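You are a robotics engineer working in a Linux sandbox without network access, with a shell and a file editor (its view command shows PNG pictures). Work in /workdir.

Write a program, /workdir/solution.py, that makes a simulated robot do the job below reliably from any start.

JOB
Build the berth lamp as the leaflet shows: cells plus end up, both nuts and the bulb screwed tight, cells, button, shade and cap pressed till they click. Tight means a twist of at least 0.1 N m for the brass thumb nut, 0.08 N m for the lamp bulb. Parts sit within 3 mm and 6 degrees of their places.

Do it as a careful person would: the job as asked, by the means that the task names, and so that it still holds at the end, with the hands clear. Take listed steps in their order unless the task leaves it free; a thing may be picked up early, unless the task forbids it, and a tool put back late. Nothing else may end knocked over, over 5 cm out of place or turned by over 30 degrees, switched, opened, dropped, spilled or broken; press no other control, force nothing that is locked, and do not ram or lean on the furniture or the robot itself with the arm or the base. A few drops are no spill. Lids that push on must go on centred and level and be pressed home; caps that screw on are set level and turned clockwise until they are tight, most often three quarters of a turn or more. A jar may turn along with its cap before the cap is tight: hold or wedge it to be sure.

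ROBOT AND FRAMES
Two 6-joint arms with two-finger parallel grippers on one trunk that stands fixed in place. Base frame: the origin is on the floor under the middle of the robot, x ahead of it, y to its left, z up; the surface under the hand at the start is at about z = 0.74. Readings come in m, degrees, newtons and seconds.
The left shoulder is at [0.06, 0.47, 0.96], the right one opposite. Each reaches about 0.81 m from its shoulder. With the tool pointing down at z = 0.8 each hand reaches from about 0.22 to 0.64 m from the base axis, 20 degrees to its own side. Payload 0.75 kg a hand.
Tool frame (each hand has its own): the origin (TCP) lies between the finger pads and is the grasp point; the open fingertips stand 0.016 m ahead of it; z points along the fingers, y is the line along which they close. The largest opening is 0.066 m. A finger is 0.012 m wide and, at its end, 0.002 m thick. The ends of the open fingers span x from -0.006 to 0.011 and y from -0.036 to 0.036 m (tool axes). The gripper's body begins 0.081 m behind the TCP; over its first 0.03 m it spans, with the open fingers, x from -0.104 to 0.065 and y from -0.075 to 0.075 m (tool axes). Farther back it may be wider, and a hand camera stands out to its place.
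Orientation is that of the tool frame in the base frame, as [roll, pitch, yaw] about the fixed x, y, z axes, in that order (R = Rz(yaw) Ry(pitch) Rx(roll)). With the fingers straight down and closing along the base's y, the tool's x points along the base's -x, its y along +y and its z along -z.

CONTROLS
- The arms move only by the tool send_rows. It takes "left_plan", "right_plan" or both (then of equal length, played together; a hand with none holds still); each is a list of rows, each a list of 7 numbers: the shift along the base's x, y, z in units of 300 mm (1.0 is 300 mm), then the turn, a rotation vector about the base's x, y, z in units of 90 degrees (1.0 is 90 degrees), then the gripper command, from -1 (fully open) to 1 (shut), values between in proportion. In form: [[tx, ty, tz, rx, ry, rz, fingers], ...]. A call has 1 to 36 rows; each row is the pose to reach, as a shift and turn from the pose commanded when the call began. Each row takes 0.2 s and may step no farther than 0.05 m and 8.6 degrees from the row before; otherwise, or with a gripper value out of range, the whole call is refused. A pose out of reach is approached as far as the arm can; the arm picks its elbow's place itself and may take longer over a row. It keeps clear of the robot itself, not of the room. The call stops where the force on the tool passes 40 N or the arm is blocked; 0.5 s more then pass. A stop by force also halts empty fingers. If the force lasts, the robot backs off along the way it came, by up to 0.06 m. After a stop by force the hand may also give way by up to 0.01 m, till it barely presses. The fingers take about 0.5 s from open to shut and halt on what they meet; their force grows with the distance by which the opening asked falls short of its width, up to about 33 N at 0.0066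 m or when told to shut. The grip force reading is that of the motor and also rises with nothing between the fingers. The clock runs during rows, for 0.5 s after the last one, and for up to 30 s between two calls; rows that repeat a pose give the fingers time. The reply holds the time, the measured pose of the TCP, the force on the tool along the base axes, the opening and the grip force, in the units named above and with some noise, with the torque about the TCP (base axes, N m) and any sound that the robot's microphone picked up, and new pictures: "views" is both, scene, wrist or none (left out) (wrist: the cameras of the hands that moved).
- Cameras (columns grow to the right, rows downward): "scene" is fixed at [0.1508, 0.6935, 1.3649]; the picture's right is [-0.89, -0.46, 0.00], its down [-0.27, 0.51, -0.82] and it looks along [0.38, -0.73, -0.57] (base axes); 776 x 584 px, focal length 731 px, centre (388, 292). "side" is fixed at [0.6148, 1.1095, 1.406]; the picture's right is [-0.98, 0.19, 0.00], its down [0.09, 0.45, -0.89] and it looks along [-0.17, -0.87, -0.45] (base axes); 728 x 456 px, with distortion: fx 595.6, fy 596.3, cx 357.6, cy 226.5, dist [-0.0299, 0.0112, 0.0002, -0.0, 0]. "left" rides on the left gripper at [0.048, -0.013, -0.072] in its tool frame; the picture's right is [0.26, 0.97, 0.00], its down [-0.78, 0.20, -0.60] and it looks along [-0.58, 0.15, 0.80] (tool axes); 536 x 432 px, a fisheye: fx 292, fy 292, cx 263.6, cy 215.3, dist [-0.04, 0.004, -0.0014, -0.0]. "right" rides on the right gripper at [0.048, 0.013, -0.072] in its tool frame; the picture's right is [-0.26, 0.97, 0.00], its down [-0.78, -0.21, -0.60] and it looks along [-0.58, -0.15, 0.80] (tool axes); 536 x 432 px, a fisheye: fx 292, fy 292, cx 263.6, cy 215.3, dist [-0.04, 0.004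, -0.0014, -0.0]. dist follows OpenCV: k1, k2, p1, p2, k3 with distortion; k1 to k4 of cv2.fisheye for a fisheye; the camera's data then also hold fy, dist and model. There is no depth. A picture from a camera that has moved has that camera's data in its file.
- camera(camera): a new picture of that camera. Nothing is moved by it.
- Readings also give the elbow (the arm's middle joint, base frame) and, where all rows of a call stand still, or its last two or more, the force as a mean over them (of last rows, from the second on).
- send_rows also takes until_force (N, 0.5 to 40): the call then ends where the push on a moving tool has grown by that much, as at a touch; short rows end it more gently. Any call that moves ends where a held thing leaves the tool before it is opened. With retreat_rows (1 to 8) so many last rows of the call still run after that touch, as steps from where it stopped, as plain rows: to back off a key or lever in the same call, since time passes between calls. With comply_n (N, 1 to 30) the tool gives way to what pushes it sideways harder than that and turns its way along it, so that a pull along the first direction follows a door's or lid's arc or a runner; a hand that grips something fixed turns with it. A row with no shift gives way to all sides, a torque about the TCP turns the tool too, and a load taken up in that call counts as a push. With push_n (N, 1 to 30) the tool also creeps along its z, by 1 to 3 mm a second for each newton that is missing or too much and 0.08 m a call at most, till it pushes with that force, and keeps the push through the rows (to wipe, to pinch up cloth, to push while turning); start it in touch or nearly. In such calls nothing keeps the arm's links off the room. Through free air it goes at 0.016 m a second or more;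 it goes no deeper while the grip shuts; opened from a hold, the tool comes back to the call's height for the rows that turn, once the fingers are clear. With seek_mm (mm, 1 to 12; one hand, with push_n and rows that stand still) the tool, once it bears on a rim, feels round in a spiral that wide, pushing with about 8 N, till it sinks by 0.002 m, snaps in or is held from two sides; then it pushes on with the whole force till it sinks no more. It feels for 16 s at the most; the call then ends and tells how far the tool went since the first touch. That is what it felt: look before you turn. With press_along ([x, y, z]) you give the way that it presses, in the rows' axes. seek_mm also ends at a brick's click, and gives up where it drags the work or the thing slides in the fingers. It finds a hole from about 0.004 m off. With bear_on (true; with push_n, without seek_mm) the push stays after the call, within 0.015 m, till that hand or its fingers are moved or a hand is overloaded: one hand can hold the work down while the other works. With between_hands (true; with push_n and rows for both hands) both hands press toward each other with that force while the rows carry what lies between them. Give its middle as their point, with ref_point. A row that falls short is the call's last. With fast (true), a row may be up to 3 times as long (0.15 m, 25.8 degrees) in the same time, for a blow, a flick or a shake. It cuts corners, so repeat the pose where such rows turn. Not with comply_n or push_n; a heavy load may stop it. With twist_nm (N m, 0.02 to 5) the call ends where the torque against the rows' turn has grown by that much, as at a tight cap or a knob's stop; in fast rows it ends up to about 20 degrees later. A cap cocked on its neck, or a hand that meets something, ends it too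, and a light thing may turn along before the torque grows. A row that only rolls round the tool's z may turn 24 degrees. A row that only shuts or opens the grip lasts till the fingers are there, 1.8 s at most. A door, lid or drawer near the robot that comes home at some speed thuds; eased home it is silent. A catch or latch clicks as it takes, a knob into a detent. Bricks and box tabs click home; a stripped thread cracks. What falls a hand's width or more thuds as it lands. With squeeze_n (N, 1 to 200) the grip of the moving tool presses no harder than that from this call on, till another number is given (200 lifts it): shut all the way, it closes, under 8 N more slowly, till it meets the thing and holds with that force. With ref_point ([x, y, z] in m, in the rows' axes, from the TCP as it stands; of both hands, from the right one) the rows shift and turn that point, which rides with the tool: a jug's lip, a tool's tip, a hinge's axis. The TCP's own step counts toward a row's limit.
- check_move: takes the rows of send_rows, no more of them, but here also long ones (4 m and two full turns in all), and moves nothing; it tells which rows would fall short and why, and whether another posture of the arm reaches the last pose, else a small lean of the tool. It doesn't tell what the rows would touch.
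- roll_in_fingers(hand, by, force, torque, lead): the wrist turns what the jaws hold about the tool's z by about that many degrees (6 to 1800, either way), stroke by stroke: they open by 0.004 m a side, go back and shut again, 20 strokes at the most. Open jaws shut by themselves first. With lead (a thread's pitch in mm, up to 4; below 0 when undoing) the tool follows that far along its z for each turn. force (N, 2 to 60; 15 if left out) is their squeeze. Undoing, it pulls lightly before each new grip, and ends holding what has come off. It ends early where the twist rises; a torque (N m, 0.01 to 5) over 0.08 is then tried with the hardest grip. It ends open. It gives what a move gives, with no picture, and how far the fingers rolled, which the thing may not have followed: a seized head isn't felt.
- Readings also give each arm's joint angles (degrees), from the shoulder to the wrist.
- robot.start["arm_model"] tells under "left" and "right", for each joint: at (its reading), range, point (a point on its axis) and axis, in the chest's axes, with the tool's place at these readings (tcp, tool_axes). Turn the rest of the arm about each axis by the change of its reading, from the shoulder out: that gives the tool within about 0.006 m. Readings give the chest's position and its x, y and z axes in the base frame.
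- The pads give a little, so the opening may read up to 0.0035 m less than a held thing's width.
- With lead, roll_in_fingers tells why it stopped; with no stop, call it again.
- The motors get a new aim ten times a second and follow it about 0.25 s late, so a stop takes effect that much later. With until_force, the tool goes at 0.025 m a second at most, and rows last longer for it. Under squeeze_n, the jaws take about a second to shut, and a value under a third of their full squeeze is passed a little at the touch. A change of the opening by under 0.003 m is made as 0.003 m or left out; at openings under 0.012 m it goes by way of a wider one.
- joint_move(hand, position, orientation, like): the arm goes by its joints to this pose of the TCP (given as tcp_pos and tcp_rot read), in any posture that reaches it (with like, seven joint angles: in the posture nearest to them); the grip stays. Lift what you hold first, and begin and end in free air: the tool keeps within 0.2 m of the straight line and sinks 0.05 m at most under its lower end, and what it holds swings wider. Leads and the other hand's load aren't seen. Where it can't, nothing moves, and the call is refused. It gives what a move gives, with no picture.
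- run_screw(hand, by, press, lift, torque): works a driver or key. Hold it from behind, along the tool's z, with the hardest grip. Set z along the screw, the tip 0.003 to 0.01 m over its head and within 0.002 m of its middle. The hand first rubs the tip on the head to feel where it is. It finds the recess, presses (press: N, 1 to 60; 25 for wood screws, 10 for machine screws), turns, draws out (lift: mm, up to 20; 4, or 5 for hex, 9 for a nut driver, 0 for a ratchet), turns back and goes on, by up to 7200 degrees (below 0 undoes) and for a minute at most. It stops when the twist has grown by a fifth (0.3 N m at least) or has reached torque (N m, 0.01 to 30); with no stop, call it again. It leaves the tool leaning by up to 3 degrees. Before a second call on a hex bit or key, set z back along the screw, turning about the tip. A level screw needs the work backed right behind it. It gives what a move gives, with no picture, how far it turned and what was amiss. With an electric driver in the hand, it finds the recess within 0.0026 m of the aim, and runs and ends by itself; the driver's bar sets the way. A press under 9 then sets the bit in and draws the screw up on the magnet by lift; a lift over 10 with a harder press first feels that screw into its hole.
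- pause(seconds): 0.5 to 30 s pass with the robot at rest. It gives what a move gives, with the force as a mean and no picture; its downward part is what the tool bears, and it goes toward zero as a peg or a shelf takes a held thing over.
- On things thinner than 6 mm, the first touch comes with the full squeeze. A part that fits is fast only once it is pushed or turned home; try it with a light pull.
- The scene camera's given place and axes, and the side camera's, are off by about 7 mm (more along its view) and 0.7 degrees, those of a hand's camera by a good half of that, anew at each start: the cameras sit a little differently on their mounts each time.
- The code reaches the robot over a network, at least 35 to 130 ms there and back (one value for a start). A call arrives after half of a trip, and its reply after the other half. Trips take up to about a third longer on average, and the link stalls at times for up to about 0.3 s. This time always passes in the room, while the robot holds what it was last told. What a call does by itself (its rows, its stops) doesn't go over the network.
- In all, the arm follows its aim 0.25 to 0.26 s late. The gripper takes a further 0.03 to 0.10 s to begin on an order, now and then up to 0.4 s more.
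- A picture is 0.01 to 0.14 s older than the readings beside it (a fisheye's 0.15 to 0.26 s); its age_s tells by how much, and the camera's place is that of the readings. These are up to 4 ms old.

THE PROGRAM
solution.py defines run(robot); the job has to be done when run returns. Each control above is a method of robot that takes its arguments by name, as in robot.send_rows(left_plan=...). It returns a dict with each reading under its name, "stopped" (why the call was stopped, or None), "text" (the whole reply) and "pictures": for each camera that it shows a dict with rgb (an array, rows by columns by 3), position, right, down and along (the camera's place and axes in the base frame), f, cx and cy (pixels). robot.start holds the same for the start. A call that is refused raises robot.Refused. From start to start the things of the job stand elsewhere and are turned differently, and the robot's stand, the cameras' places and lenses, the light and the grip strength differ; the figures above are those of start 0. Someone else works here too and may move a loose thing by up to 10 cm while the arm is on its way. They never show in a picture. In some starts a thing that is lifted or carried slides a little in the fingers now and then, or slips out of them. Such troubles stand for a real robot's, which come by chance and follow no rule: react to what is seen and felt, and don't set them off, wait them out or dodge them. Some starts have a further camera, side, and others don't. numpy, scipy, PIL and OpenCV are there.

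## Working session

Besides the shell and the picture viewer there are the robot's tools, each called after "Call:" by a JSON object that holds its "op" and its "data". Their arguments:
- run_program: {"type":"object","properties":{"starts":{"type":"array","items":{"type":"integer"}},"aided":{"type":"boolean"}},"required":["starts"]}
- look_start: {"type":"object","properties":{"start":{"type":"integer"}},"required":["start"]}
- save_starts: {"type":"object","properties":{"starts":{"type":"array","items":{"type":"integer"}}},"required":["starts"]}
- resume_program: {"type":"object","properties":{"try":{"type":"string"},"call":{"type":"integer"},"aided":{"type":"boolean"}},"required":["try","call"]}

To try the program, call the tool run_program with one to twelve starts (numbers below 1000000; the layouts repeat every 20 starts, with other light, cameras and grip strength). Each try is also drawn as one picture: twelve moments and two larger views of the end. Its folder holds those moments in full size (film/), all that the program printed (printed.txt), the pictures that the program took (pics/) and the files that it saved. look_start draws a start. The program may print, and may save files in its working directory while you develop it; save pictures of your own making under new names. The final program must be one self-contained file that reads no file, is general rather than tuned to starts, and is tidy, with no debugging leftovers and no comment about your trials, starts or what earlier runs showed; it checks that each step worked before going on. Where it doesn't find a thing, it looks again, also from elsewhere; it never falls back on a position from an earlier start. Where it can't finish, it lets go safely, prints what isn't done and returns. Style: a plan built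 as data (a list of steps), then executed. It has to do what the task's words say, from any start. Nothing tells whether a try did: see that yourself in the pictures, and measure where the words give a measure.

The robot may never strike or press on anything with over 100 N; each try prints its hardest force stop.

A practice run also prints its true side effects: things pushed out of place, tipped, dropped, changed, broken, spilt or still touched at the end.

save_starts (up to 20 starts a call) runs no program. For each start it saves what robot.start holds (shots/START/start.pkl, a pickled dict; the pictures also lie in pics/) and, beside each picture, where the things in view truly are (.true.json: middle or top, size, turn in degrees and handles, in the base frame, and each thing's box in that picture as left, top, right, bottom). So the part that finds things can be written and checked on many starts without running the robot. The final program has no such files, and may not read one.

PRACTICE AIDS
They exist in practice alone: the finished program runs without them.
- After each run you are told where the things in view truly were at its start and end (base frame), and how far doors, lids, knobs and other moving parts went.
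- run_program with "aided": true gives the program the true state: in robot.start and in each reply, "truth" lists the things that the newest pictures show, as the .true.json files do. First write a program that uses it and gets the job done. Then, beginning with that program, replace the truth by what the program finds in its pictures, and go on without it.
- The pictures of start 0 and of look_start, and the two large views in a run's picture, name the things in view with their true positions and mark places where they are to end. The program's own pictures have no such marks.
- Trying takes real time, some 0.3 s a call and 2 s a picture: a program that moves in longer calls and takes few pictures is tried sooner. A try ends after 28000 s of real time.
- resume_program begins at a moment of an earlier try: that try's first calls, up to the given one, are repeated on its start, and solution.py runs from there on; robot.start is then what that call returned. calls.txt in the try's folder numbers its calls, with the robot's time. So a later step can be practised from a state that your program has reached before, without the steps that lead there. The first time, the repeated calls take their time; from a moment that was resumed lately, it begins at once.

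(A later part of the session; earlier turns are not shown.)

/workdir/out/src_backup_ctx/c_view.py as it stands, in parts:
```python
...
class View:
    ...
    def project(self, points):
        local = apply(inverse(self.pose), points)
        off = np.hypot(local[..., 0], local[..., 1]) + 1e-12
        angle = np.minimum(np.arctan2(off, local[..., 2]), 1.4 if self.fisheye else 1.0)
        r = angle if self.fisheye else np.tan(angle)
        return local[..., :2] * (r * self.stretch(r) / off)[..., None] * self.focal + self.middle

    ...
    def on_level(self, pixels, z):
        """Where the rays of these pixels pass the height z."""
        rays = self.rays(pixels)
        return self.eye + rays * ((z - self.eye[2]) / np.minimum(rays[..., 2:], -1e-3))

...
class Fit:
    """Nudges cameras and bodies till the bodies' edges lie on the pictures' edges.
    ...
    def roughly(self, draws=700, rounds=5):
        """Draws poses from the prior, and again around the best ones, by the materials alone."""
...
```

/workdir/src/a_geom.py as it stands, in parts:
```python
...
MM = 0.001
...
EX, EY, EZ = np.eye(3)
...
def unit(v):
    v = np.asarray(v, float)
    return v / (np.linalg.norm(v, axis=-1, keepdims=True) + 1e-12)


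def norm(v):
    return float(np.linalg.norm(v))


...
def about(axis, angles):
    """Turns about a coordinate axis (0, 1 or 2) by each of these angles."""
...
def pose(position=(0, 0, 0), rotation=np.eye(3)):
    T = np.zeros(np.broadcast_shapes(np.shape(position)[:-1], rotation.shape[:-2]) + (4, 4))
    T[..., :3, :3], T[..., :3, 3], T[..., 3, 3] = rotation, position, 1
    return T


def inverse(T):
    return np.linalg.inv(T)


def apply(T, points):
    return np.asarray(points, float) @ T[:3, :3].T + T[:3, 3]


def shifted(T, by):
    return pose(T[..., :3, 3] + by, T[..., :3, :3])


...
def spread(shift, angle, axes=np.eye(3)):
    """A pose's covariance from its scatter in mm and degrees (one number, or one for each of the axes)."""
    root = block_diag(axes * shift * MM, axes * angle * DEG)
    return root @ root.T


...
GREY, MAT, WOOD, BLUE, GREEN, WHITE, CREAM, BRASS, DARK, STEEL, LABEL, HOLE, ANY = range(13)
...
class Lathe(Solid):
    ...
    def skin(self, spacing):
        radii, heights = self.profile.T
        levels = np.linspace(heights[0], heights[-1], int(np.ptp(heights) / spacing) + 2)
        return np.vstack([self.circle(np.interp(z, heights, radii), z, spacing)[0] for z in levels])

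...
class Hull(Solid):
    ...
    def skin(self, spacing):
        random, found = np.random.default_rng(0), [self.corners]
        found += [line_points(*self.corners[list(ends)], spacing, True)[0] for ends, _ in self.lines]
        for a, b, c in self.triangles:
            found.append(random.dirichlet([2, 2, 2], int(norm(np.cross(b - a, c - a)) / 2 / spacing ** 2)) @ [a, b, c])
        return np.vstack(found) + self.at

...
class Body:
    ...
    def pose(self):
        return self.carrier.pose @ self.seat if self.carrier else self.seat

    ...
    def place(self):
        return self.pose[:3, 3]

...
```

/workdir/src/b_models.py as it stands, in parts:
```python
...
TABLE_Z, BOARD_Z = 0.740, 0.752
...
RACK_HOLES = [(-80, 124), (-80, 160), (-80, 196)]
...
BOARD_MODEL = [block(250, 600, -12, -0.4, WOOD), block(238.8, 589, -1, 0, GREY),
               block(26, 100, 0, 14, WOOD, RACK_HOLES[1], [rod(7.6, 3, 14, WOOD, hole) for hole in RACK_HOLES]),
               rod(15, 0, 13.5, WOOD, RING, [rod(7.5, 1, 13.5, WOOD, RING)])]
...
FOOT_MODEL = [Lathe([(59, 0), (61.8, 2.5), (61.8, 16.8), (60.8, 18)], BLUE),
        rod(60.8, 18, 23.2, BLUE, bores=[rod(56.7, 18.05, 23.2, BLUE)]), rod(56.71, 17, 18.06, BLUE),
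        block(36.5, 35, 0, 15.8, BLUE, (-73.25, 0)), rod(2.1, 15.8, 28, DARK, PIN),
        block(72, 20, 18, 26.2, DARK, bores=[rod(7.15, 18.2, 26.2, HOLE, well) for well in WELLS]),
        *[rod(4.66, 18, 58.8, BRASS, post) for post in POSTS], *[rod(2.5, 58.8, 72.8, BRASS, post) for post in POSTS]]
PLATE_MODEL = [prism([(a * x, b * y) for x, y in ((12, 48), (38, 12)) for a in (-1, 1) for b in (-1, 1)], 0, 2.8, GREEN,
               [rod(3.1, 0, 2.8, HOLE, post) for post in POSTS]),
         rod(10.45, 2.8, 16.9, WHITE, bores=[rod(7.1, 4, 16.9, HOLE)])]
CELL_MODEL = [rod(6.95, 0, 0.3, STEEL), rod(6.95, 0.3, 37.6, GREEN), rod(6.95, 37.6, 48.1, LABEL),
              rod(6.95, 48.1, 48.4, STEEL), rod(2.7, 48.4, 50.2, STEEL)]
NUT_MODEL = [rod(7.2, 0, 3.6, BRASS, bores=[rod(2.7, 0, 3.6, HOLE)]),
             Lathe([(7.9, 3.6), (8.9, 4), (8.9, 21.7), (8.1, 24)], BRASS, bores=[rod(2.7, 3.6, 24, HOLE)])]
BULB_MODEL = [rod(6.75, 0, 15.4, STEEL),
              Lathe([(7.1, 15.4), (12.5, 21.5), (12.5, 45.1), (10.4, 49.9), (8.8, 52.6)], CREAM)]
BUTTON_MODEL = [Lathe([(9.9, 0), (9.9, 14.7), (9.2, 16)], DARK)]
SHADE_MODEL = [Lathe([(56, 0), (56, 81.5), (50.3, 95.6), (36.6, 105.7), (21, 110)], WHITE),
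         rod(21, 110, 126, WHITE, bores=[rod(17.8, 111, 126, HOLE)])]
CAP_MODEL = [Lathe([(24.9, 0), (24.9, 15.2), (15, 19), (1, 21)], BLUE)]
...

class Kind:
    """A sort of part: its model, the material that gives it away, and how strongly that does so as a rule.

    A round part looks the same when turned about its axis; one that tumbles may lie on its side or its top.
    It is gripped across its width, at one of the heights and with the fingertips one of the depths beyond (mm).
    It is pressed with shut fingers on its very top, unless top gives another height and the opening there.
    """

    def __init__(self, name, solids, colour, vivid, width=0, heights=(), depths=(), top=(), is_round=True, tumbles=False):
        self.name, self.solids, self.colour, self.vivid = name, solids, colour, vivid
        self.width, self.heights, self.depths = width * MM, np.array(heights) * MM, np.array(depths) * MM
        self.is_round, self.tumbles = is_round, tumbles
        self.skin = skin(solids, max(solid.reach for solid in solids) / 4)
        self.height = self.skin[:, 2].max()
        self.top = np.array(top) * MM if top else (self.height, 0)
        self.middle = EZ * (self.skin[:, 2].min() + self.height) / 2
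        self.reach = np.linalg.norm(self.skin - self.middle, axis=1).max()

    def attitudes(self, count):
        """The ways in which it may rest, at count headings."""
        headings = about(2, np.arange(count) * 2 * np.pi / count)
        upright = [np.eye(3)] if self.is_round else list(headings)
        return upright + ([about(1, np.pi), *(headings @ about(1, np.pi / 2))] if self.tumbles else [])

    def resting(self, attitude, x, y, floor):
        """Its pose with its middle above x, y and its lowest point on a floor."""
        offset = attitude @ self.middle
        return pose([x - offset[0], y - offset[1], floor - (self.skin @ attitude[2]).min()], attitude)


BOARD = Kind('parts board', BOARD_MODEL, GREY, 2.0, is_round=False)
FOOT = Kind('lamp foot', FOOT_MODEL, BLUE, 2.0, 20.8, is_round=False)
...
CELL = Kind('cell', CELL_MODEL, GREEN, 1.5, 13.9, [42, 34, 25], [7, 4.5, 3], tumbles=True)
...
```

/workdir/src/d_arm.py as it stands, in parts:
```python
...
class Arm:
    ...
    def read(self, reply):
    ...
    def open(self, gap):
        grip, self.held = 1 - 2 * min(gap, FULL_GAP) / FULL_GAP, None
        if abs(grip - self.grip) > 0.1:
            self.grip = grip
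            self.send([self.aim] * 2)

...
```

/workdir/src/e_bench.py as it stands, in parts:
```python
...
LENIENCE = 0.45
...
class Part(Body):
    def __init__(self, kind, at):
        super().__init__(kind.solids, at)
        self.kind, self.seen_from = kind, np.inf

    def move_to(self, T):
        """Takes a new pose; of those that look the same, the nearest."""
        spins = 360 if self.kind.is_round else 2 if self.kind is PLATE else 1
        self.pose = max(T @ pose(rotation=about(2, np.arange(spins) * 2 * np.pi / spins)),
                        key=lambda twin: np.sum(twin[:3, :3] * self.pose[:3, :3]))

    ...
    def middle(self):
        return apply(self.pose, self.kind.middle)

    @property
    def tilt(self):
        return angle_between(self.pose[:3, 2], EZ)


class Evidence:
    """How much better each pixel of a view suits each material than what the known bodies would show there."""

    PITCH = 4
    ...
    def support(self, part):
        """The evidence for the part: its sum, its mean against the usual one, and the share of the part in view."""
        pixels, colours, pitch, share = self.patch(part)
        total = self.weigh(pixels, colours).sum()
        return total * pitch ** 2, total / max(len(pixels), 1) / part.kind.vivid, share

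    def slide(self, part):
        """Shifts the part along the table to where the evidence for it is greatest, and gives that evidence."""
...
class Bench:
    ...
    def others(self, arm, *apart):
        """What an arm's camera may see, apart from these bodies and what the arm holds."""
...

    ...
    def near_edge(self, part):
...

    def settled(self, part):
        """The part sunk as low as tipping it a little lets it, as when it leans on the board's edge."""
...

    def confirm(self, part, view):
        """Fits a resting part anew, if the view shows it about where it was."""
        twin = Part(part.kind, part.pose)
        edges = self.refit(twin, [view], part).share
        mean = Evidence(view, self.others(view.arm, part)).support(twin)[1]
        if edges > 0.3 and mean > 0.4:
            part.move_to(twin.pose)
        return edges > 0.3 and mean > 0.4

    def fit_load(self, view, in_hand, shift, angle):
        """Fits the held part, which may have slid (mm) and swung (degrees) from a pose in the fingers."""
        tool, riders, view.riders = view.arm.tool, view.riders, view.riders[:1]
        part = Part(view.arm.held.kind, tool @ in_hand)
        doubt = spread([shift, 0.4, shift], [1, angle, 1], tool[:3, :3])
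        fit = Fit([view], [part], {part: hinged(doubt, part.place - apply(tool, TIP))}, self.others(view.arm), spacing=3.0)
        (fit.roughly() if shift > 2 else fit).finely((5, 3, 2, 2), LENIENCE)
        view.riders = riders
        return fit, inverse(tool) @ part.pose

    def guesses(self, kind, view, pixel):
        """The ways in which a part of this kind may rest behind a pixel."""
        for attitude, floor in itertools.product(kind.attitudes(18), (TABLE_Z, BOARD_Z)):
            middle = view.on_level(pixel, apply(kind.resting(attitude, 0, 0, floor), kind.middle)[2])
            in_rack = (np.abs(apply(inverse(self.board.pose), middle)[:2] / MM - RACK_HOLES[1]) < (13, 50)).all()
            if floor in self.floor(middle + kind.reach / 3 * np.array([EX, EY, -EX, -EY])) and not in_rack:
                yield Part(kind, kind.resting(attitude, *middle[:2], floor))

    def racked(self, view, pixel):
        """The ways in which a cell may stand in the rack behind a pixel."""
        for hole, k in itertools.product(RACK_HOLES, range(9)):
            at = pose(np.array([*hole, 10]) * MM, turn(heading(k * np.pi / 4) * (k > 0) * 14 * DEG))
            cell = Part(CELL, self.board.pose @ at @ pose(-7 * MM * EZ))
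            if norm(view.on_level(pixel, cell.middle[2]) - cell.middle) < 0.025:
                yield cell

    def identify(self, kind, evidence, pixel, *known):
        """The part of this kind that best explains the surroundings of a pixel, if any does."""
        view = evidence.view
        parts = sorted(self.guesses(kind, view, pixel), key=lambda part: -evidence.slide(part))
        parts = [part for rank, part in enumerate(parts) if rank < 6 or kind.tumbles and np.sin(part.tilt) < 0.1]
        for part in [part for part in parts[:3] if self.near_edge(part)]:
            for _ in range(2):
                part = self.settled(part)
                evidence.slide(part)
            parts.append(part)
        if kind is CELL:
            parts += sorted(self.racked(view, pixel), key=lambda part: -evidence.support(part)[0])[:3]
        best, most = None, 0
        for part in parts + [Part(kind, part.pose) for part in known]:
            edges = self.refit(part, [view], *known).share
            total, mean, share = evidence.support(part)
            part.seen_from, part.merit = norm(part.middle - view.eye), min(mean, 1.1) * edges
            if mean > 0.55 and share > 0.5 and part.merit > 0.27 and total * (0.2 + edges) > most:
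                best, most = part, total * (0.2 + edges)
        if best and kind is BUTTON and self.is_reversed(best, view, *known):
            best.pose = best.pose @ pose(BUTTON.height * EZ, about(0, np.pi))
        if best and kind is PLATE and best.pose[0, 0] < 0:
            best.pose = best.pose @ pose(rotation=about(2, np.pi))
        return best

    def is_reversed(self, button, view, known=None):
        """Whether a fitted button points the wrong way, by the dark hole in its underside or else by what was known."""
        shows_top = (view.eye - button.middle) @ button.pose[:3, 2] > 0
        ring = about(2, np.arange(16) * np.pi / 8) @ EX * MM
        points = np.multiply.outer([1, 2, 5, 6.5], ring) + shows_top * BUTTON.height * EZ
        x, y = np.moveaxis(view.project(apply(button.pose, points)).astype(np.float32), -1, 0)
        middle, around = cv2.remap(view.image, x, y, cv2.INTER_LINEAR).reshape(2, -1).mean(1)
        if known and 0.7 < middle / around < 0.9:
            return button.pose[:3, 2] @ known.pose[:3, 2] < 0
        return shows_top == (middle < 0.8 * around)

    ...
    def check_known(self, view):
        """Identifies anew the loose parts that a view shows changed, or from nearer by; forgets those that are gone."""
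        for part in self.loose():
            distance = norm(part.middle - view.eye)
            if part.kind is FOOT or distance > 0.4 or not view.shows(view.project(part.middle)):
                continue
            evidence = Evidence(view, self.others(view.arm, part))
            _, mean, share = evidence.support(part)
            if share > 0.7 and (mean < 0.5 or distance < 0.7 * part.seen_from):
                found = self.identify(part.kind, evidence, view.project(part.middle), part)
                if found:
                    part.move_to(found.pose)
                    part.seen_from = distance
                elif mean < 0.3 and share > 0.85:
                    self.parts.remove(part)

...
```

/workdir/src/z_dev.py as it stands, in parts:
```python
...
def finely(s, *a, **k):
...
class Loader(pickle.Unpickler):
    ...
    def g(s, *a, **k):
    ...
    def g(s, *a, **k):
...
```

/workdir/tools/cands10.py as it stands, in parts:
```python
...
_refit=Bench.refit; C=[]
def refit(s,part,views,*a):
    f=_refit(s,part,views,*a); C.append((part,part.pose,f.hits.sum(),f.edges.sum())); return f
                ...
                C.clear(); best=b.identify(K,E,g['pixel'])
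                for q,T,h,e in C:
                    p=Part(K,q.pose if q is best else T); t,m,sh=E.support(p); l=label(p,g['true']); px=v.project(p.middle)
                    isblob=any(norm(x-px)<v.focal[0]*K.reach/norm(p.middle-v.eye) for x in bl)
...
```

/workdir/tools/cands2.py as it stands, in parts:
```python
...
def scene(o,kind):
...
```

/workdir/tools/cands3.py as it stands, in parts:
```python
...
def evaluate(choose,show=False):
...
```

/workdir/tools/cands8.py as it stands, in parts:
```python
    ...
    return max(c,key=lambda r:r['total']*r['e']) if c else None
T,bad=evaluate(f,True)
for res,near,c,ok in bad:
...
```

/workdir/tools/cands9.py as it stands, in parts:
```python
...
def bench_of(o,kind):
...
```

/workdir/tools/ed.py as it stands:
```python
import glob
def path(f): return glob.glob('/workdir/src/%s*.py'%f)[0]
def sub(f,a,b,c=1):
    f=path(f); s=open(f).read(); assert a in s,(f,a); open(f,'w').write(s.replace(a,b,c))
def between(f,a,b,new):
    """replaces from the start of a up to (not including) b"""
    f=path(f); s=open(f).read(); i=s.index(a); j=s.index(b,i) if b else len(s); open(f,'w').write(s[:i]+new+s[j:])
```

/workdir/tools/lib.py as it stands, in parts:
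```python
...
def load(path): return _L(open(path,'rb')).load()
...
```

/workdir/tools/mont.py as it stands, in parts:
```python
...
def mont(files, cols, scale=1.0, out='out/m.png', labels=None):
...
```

```bash
cd /workdir; export OPENBLAS_NUM_THREADS=1; cat > tools/flip.py <<'E'
import sys; sys.argv=sys.argv[:1]; exec(open('/workdir/tools/cands9.py').read())
rows=sum((pickle.load(open('out/rows%d.pkl'%h,'rb'))[0] for h in (0,1)),[])
O={}
for f in glob.glob('out/cands/*.pkl'):
    for o in pickle.load(open(f,'rb')): O[f[10:-4],o['n']]=o
FL=pose(37.8*MM*EZ,about(0,np.pi)); out=[]
for r in rows:
    if r['kind']!='CELL' or not r['chosen'] or abs(r['tilt']-90)>30 or r['dist']>.3: continue
    o=O[r['run'],r['n']]; tr=o['groups'][r['g']]['true']; P=[Part(CELL,r['pose']),Part(CELL,r['pose']@FL)]
    d=[min(norm(p.middle-c) for c,t in tr) for p in P]
    if min(d)>.005: continue
    if d[1]<d[0]: P=P[::-1]
    b,v,bodies=bench_of(o,'CELL'); E=Evidence(v,bodies); st=[]
    for p in P:
        f=b.refit(p,[v]); q=Part(CELL,p.pose); g=Fit([v],[q],{q:spread(.3,.5)},bodies,3.0).finely((2,2),LENIENCE)
        st.append([f.share,f.hits[0],g.share,g.hits[0],*E.support(p)[:2]])
    out.append((r['run'],r['n'],abs(unit(P[0].middle-v.eye)@P[0].pose[:3,2]),np.array(st)))
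A=np.array([x[3] for x in out]); print(len(A)); names='e hits e_len hits_len total mean'.split()
for k,n in enumerate(names): r=A[:,0,k]/A[:,1,k]; print(n,(r<1).sum(),np.percentile(r,[0,3,10,50]))
for n,ks in (('t*e',[4,0]),('t*el',[4,2]),('t*hl',[4,3]),('t*h',[4,1])): r=A[:,0,ks].prod(1)/A[:,1,ks].prod(1); print(n,(r<1).sum(),np.percentile(r,[0,3,10,50]))
for run,n,al,st in out:
    if (st[0]/st[1])[[0,4]].prod()<1.15: print(run,n,'along %.2f'%al,st[0],st[1])
E
python tools/flip.py
```

```text
110
e 1 [0.98 1.09 1.35 1.8 ]
hits 1 [0.84 1.28 1.39 1.76]
e_len 1 [0.98 1.06 1.13 1.29]
hits_len 4 [0.82 0.92 1.15 1.34]
total 2 [0.98 1.03 1.09 1.28]
mean 13 [0.73 0.85 0.99 1.35]
t*e 0 [1.04 1.19 1.48 2.45]
t*el 0 [1.06 1.12 1.28 1.8 ]
t*hl 2 [0.91 1.06 1.3  1.79]
t*h 1 [0.93 1.33 1.48 2.3 ]
019_start2 141 along 0.83 [  0.75  50.     0.84  56.   671.24   0.89] [  0.74  39.     0.81  43.   654.23   1.07]
019_start4 102 along 0.46 [   0.75   86.      0.85   98.   1943.15    0.96] [   0.69   64.      0.78   73.   1848.79    1.05]
024_start13 160 along 0.68 [  0.72  63.     0.94  79.   994.95   0.93] [  0.73  40.     0.93  51.   880.78   1.13]
```

```bash
cd /workdir; export OPENBLAS_NUM_THREADS=1; cp -r src out/src_backup_2; python - <<'E'
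exec(open('/workdir/tools/ed.py').read())
between('b','class Kind:','    def attitudes','''class Kind:
    """A sort of part: its model, the material that gives it away, and the least signs of it that are believed.

    The signs are the share of its edges that a picture shows, and the mean evidence of its colours there.
    A round part looks the same when turned about its axis; one that tumbles may lie on its side or its top.
    It is gripped across its width, at one of the heights and with the fingertips one of the depths beyond (mm).
    It is pressed with shut fingers on its very top, unless top gives another height and the opening there.
    """

    def __init__(self, name, solids, colour, signs, width=0, heights=(), depths=(), top=(), is_round=True, tumbles=False):
        self.name, self.solids, self.colour, (self.least_edges, self.least_colour) = name, solids, colour, signs
        self.width, self.heights, self.depths = width * MM, np.array(heights) * MM, np.array(depths) * MM
        self.is_round, self.tumbles = is_round, tumbles
        bulk = max(solids, key=lambda solid: solid.reach)
        self.skin, self.heart = skin(solids, bulk.reach / 4), bulk.centre
        self.height = self.skin[:, 2].max()
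        self.top = np.array(top) * MM if top else (self.height, 0)
        self.middle = EZ * (self.skin[:, 2].min() + self.height) / 2
        self.reach = np.linalg.norm(self.skin - self.middle, axis=1).max()

''')
between('b',"BOARD = Kind(","STOCK =","""BOARD = Kind('parts board', BOARD_MODEL, GREY, (0.2, 0), is_round=False)
FOOT = Kind('lamp foot', FOOT_MODEL, BLUE, (0.3, 0.8), 20.8, is_round=False)
PLATE = Kind('contact plate', PLATE_MODEL, GREEN, (0.3, 0.7), 20.9, [11], [5, 3], is_round=False)
CAP = Kind('shade cap', CAP_MODEL, BLUE, (0.3, 1.2), 49.8, [9], [5, 3])
SHADE = Kind('lamp shade', SHADE_MODEL, WHITE, (0.3, 0.1), 42, [120], [5], top=(109, 50))
BULB = Kind('lamp bulb', BULB_MODEL, CREAM, (0.3, 0.5), 25, [36], [8, 5], tumbles=True)
CELL = Kind('cell', CELL_MODEL, GREEN, (0.25, 0.25), 13.9, [42, 34, 25], [7, 4.5, 3], tumbles=True)
BUTTON = Kind('button', BUTTON_MODEL, DARK, (0.5, 0.2), 19.4, [10], [5, 3], tumbles=True)
NUT = Kind('thumb nut', NUT_MODEL, BRASS, (0.28, 1.0), 17.6, [16, 12], [7, 4], tumbles=True)
""")
sub('e','''        return apply(self.pose, self.kind.middle)
''','''        return apply(self.pose, self.kind.middle)

    @property
    def heart(self):
        return apply(self.pose, self.kind.heart)

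    def reversed(self):
        """A twin that is turned end for end, with its bulk in the same place."""
        return Part(self.kind, self.pose @ pose(2 * self.kind.heart, about(0, np.pi)))
''')
sub('e','its sum, its mean against the usual one, and','its sum, its mean, and')
sub('e',' / max(len(pixels), 1) / part.kind.vivid, share',' / max(len(pixels), 1), share')
between('e','    def confirm','    def fit_load','''    def appraise(self, part, evidence, *apart):
        """Fits a resting part to a view, and gives how well it explains that: 0 if it is not to be believed."""
        edges = self.refit(part, evidence.view, *apart).share
        total, mean, share = evidence.support(part)
        part.seen_from, part.merit = norm(part.middle - evidence.view.eye), mean * edges
        return total * edges * (edges > part.kind.least_edges and mean > part.kind.least_colour and share > 0.5)

    def confirm(self, part, view):
        """Fits a resting part anew, if the view shows it about where it was."""
        twin = Part(part.kind, part.pose)
        seen = self.appraise(twin, Evidence(view, self.others(view.arm, part)), part) > 0
        if seen:
            part.move_to(twin.pose)
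        return seen

''')
between('e','    def refit','    def appraise','''    def refit(self, part, view, *apart):
        """Fits a resting part to a view; one that leans is less sure of its height and its tilt."""
        rise, lean = (3, 6) if abs(np.sin(2 * part.tilt)) > 0.07 else (0.5, 1)
        shift = max(2, part.kind.reach / MM / 10)
        fit = Fit([view], [part], {part: spread([shift, shift, rise], [lean, lean, 6])},
                  self.others(view.arm, part, *apart), spacing=3.0)
        return (fit.roughly(300) if shift > 4 else fit).finely((5, 3, 2, 2))

''')
between('e','    def guesses','    def racked','''    def guesses(self, kind, view, pixel, headings):
        """The ways in which a part of this kind may rest with its bulk behind a pixel."""
        for attitude, floor in itertools.product(kind.attitudes(headings), (TABLE_Z, BOARD_Z)):
            part = Part(kind, kind.resting(attitude, 0, 0, floor))
            part.pose = shifted(part.pose, view.on_level(pixel, part.heart[2]) - part.heart)
            in_rack = (np.abs(apply(inverse(self.board.pose), part.middle)[:2] / MM - RACK_HOLES[1]) < (13, 50)).all()
            if floor in self.floor(part.middle + kind.reach / 3 * np.array([EX, EY, -EX, -EY])) and not in_rack:
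                yield part

''')
between('e','    def identify','    def is_reversed','''    def candidates(self, kind, evidence, pixel):
        """The parts of this kind around a pixel that the colours speak for."""
        view, start = evidence.view, pixel
        for headings in (6, 18):
            parts = sorted(self.guesses(kind, view, start, headings), key=lambda part: -evidence.slide(part))
            start = view.project(parts[0].heart) if parts else start
        parts = [part for rank, part in enumerate(parts) if rank < 6 or kind.tumbles and np.sin(part.tilt) < 0.1]
        for part in [part for part in parts[:3] if self.near_edge(part)]:
            for _ in range(2):
                part = self.settled(part)
                evidence.slide(part)
            parts.append(part)
        racked = self.racked(view, pixel) if kind is CELL else []
        return parts + sorted(racked, key=lambda part: -evidence.support(part)[0])[:3]

    def identify(self, kind, evidence, pixel, *known):
        """The part of this kind that best explains the surroundings of a pixel, if any does."""
        parts = self.candidates(kind, evidence, pixel) + [Part(kind, part.pose) for part in known]
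        scores = {part: self.appraise(part, evidence, *known) for part in parts}
        best = max(scores, key=scores.get, default=None)
        if not best or not scores[best]:
            return None
        if kind is BUTTON:
            return best.reversed() if self.is_reversed(best, evidence.view, *known) else best
        if kind.tumbles and np.sin(best.tilt) > 0.7:
            twin = best.reversed()
            return twin if self.appraise(twin, evidence, *known) > scores[best] else best
        if kind is PLATE and best.pose[0, 0] < 0:
            best.pose = best.pose @ pose(rotation=about(2, np.pi))
        return best

''')
sub('e','''            if share > 0.7 and (mean < 0.5 or distance < 0.7 * part.seen_from):
                found = self.identify(part.kind, evidence, view.project(part.middle), part)''','''            if share > 0.7 and (mean < part.kind.least_colour + 0.3 or distance < 0.7 * part.seen_from):
                found = self.identify(part.kind, evidence, view.project(part.heart), part)''')
sub('e','elif mean < 0.3 and share > 0.85:','elif mean < 0.6 * part.kind.least_colour and share > 0.85:')
sub('f','view.project(part.middle), part)','view.project(part.heart), part)')
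sub('e','''        self.kind, self.seen_from = kind, np.inf
''','''        self.kind, self.seen_from, self.merit = kind, np.inf, 0.0
''')
E
grep -n "vivid" -r src tools/fake*.py | head; grep -n "best.reversed" -B3 -A3 src/e_bench.py | head -20
sed -i 's/def refit(s,part,views,\*a):/def refit(s,part,views,*a):/' tools/cands10.py
cat > tools/cands11.py <<'E'
import sys; exec(open('/workdir/tools/cands8.py').read().replace("T,bad=evaluate(f,True)","T,bad=evaluate(lambda rs:next((r for r in rs if r['chosen']),None),True)"))
E
python - <<'E'
s=open('/workdir/tools/cands10.py').read()
s=s.replace("""                for q,T,h,e in C:
""","""                if best and not any(q is best for q,_,_,_ in C): C.append((best,best.pose,*max(((h,e) for q,T,h,e in C if norm(q.middle-best.middle)<1e-4))))
                for q,T,h,e in C:
""")
open('/workdir/tools/cands10.py','w').write(s)
E
time (python tools/cands10.py 0 & python tools/cands10.py 1; wait); python tools/cands11.py CELL NUT
```

```text
297-        if not best or not scores[best]:
298-            return None
299-        if kind is BUTTON:
300:            return best.reversed() if self.is_reversed(best, evidence.view, *known) else best
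301-        if kind.tumbles and np.sin(best.tilt) > 0.7:
302:            twin = best.reversed()
303-            return twin if self.appraise(twin, evidence, *known) > scores[best] else best
304-        if kind is PLATE and best.pose[0, 0] < 0:
305-            best.pose = best.pose @ pose(rotation=about(2, np.pi))
BULB    far  right  29 miss   2 wrongpose  17 phantom   2 none 271 noblob   0
BULB    near right  24 miss   1 wrongpose   0 phantom   0 none  34 noblob   0
BUTTON  far  right  41 miss   1 wrongpose  27 phantom   0 none 412 noblob   0
BUTTON  near right  24 miss   0 wrongpose   2 phantom   1 none 167 noblob   0
CAP     far  right  56 miss   0 wrongpose  17 phantom   6 none 255 noblob   0
CAP     near right  12 miss   0 wrongpose   1 phantom   0 none  18 noblob   0
CELL    far  right  65 miss   0 wrongpose   7 phantom   0 none  55 noblob   0
CELL    near right 169 miss   2 wrongpose   7 phantom   0 none  38 noblob   5
NUT     far  right  79 miss   7 wrongpose  21 phantom  23 none 719 noblob  13
NUT     near right 139 miss   7 wrongpose   5 phantom   0 none 357 noblob   2
PLATE   far  right  84 miss   2 wrongpose   6 phantom   0 none  64 noblob   0
PLATE   near right  29 miss   0 wrongpose   0 phantom   0 none  10 noblob   0
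SHADE   far  right  64 miss   3 wrongpose   6 phantom   6 none 118 noblob   0
SHADE   near right  10 miss   0 wrongpose   0 phantom   0 none   5 noblob   0
wrong 019/2 57 NUT off [-5. -3.  3.] tilt 0/90 d 204 e 0.53 m 1.59 ['0.44/1.47', '0.47/1.59']
miss 019/2 60 CELL off [ 2.  1. -0.] tilt 90/90 d 131 e 0.19 m 1.10 ['0.19/1.10', '0.04/0.82']
wrong 019/2 1062 BUTTON off [-0.  1. -0.] tilt 180/0 d 118 e 0.79 m 1.81 ['0.79/1.85']
wrong 019/4 138 CELL off [11. -4. -0.] tilt 90/90 d 158 e 0.45 m 1.30 []
wrong 019/4 218 CELL off [ -0. -30.  -0.] tilt 90/90 d 119 e 0.78 m 1.57 []
wrong 019/4 218 CELL off [ -0. -30.  -0.] tilt 90/90 d 119 e 0.77 m 1.56 []
miss 019/6 282 NUT off [ 9.  1. -0.] tilt 90/90 d 203 e 0.14 m 1.46 ['0.14/1.46', '0.17/1.68']
wrong 024/10 30 CELL off [-4. 37. -0.] tilt 90/90 d 125 e 0.59 m 1.75 []
wrong 024/10 53 NUT off [-5. -3. -0.] tilt 90/90 d 188 e 0.66 m 1.06 []
wrong 024/12 27 CELL off [26. 13. -0.] tilt 90/90 d 230 e 0.84 m 1.67 []
wrong 024/12 27 CELL off [26. 13. -0.] tilt 90/90 d 230 e 0.83 m 1.67 []
wrong 024/12 129 NUT off [ -7. -18.  12.] tilt 90/90 d 207 e 0.59 m 1.82 ['0.51/2.17', '0.48/2.18']
wrong 024/12 150 NUT off [-11. -14.  12.] tilt 90/90 d 212 e 0.46 m 1.46 ['0.30/1.37', '0.35/1.42']
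wrong 024/12 1066 CAP off [ 7. -4.  1.] tilt 0/0 d 218 e 0.38 m 1.79 []
miss 024/8 28 BULB off [-1.  4.  0.] tilt 90/90 d 172 e 0.20 m 1.18 ['0.20/1.18', '0.20/0.97']
phant 019/5 477 BUTTON off [201. 542.   2.] tilt 90/180 d 214 e 0.56 m 0.89 []
miss 019/7 184 NUT off [-6.  6. -0.] tilt 90/90 d 165 e 0.36 m 0.53 ['0.36/0.53', '0.23/0.56']
miss 019/7 184 NUT off [-5.  7. -0.] tilt 90/90 d 166 e 0.29 m 0.63 ['0.29/0.63', '0.29/0.63']
miss 019/7 184 NUT off [-6.  6. -0.] tilt 90/90 d 165 e 0.33 m 0.52 ['0.33/0.52', '0.18/0.54']
miss 019/7 205 NUT off [ 8.  3. -0.] tilt 90/90 d 191 e 0.26 m 1.69 ['0.26/1.69']
miss 024/11 513 NUT off [-1. -1. -0.] tilt 180/180 d 119 e 0.02 m 1.85 ['0.02/1.85']
miss 024/11 522 NUT off [-5.  4. -0.] tilt 180/180 d 103 e 0.22 m 1.22 ['0.22/1.22']
miss 024/13 32 CELL off [ 4. -6. -0.] tilt 90/90 d 154 e 0.03 m 0.84 ['0.03/0.84']
wrong 024/13 80 CELL off [-0.  0. -0.] tilt 90/90 d 228 e 0.75 m 1.05 []
wrong 024/13 758 BUTTON off [-0.  0. -0.] tilt 180/0 d 141 e 0.84 m 2.01 ['0.84/2.03']
wrong 024/9 240 NUT off [ 4. -5.  3.] tilt 0/90 d 159 e 0.48 m 1.65 []
Traceback (most recent call last):
  File "<stdin>", line 117, in <module>
  File "<string>", line 4, in sub
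AssertionError: ('/workdir/src/f_plan.py', 'view.project(part.middle), part)')

real	7m4.862s
user	13m56.413s
sys	0m0.700s
```

```bash
cd /workdir; export OPENBLAS_NUM_THREADS=1; python - <<'E'
exec(open('/workdir/tools/ed.py').read())
sub('g','view.project(part.middle), part)','view.project(part.heart), part)')
sub('e','''        self.kind, self.seen_from = kind, np.inf
''','''        self.kind, self.seen_from, self.merit = kind, np.inf, 0.0
''')
E
python tools/cands11.py NUT BUTTON BULB | tail -1; ls -la out/m.png
```

```text
-rw-r--r-- 1 agent agent 1129343 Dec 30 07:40 out/m.png
```

View /workdir/out/m.png

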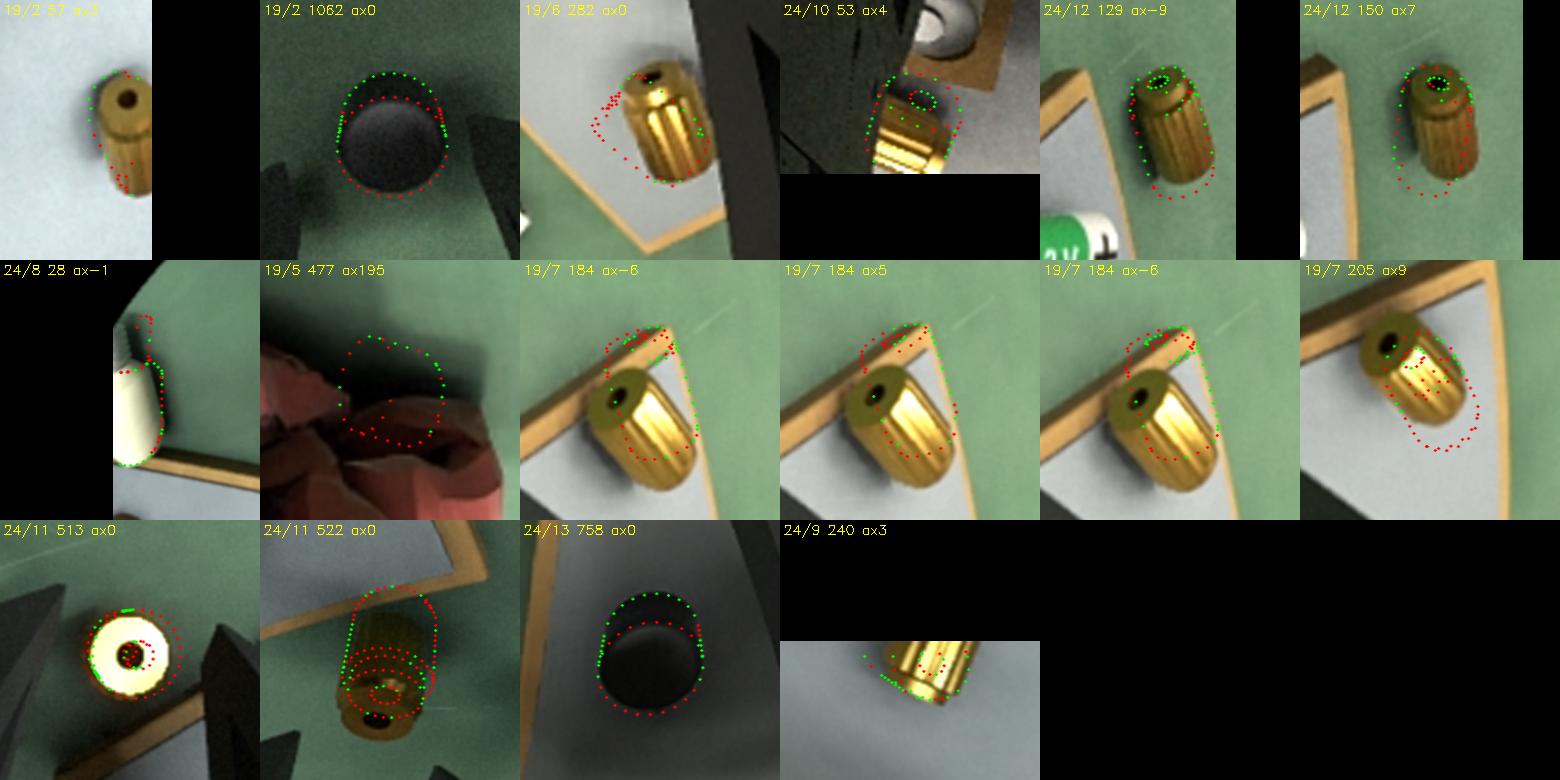

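```bash
cd /workdir; export OPENBLAS_NUM_THREADS=1; cat > tools/btn.py <<'E'
import sys; sys.argv=sys.argv[:1]; exec(open('/workdir/tools/cands9.py').read())
rows=sum((pickle.load(open('out/rows%d.pkl'%h,'rb'))[0] for h in (0,1)),[])
O={}
for f in glob.glob('out/cands/*.pkl'):
    for o in pickle.load(open(f,'rb')): O[f[10:-4],o['n']]=o
out=[];ims=[];lab=[]
for r in rows:
    if r['kind']!='BUTTON' or not r['chosen'] or r['dist']>.25 or not r['label']: continue
    o=O[r['run'],r['n']]; c,t=o['groups'][r['g']]['true'][0]; p=Part(BUTTON,r['pose']); v,_=scene(o,'BUTTON')
    top=(v.eye-p.middle)@p.pose[:3,2]>0; ring=about(2,np.arange(16)*np.pi/8)@EX*MM
    x,y=np.moveaxis(v.project(apply(p.pose,np.multiply.outer([1,2,5,6.5],ring)+top*BUTTON.height*EZ)).astype(np.float32),-1,0)
    g=cv2.remap(v.image,x,y,cv2.INTER_LINEAR).mean(2); m=g[:2].mean(); a=g[2:].mean(0)
    out.append((t,r['run'],r['n'],r['dist']/MM,r['tilt'],abs(unit(v.eye-p.middle)@p.pose[:3,2]),m/a.mean(),m/np.median(a),m/np.percentile(a,20)))
    px=v.project(p.middle); rr=int(1.2*v.focal[0]*BUTTON.reach/r['dist']); im=cv2.copyMakeBorder(np.uint8(np.clip(v.image[:,:,::-1]*330,0,255)),rr,rr,rr,rr,0); x,y=px.astype(int)
    ims.append(cv2.resize(im[y:y+2*rr,x:x+2*rr],(130,130),interpolation=cv2.INTER_CUBIC)); lab.append('%d %.2f %.2f'%(t,out[-1][-3],out[-1][-1]))
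for x in sorted(out): print('%3d %s %4d d %.0f tilt %.0f facing %.2f | mean %.2f median %.2f low %.2f'%x)
k=sorted(range(len(out)),key=lambda i:out[i]); mont([ims[i] for i in k],11,1.0,'out/m.png',[lab[i] for i in k])
E
python tools/btn.py
```

```text
  0 019_start2 1059 d 143 tilt 0 facing 0.84 | mean 1.04 median 1.04 low 1.08
  0 019_start2 1062 d 118 tilt 0 facing 0.93 | mean 0.80 median 0.94 low 1.28
  0 019_start2 1062 d 118 tilt 180 facing 0.93 | mean 0.80 median 0.94 low 1.28
  0 024_start11  934 d 145 tilt 0 facing 0.84 | mean 1.00 median 1.02 low 1.11
  0 024_start11  937 d 119 tilt 0 facing 0.92 | mean 0.99 median 1.02 low 1.13
  0 024_start12  777 d 212 tilt 0 facing 0.54 | mean 1.01 median 1.02 low 1.09
  0 024_start12  954 d 149 tilt 0 facing 0.85 | mean 1.01 median 1.04 low 1.12
  0 024_start12  982 d 152 tilt 0 facing 0.85 | mean 1.03 median 1.05 low 1.15
  0 024_start12 1066 d 151 tilt 0 facing 0.84 | mean 1.02 median 1.03 low 1.10
  0 024_start12 1114 d 154 tilt 0 facing 0.84 | mean 1.02 median 1.04 low 1.22
  0 024_start13  758 d 141 tilt 180 facing 0.90 | mean 0.76 median 0.94 low 1.11
  0 024_start13  761 d 169 tilt 0 facing 0.60 | mean 1.01 median 1.01 low 1.06
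  0 024_start13  780 d 205 tilt 0 facing 0.61 | mean 0.99 median 1.00 low 1.06
  0 024_start13  801 d 216 tilt 0 facing 0.62 | mean 1.07 median 1.06 low 1.10
  0 024_start13  907 d 137 tilt 0 facing 0.86 | mean 1.00 median 1.03 low 1.14
  0 024_start13  910 d 116 tilt 0 facing 0.91 | mean 1.01 median 0.99 low 1.22
  0 024_start9  786 d 234 tilt 0 facing 0.62 | mean 0.98 median 0.99 low 1.05
  0 024_start9  890 d 145 tilt 0 facing 0.85 | mean 1.03 median 1.03 low 1.13
  0 024_start9  893 d 122 tilt 0 facing 0.92 | mean 0.89 median 0.89 low 1.05
 90 019_start2 1034 d 145 tilt 90 facing 0.53 | mean 0.98 median 0.99 low 1.02
 90 019_start2 1038 d 143 tilt 90 facing 0.52 | mean 1.00 median 0.99 low 1.05
 90 019_start2 1041 d 121 tilt 90 facing 0.29 | mean 0.98 median 1.00 low 1.12
 90 024_start11  784 d 196 tilt 90 facing 0.45 | mean 0.30 median 0.30 low 0.32
 90 024_start11  806 d 234 tilt 90 facing 0.66 | mean 0.85 median 0.87 low 1.07
 90 024_start11  912 d 143 tilt 90 facing 0.49 | mean 1.17 median 1.14 low 1.29
 90 024_start11  915 d 121 tilt 90 facing 0.15 | mean 0.90 median 0.91 low 0.95
180 019_start2  893 d 228 tilt 180 facing 0.67 | mean 0.13 median 0.13 low 0.13
180 019_start2 1011 d 142 tilt 180 facing 0.84 | mean 0.02 median 0.02 low 0.03
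180 019_start2 1014 d 106 tilt 180 facing 0.51 | mean 0.07 median 0.07 low 0.07
```

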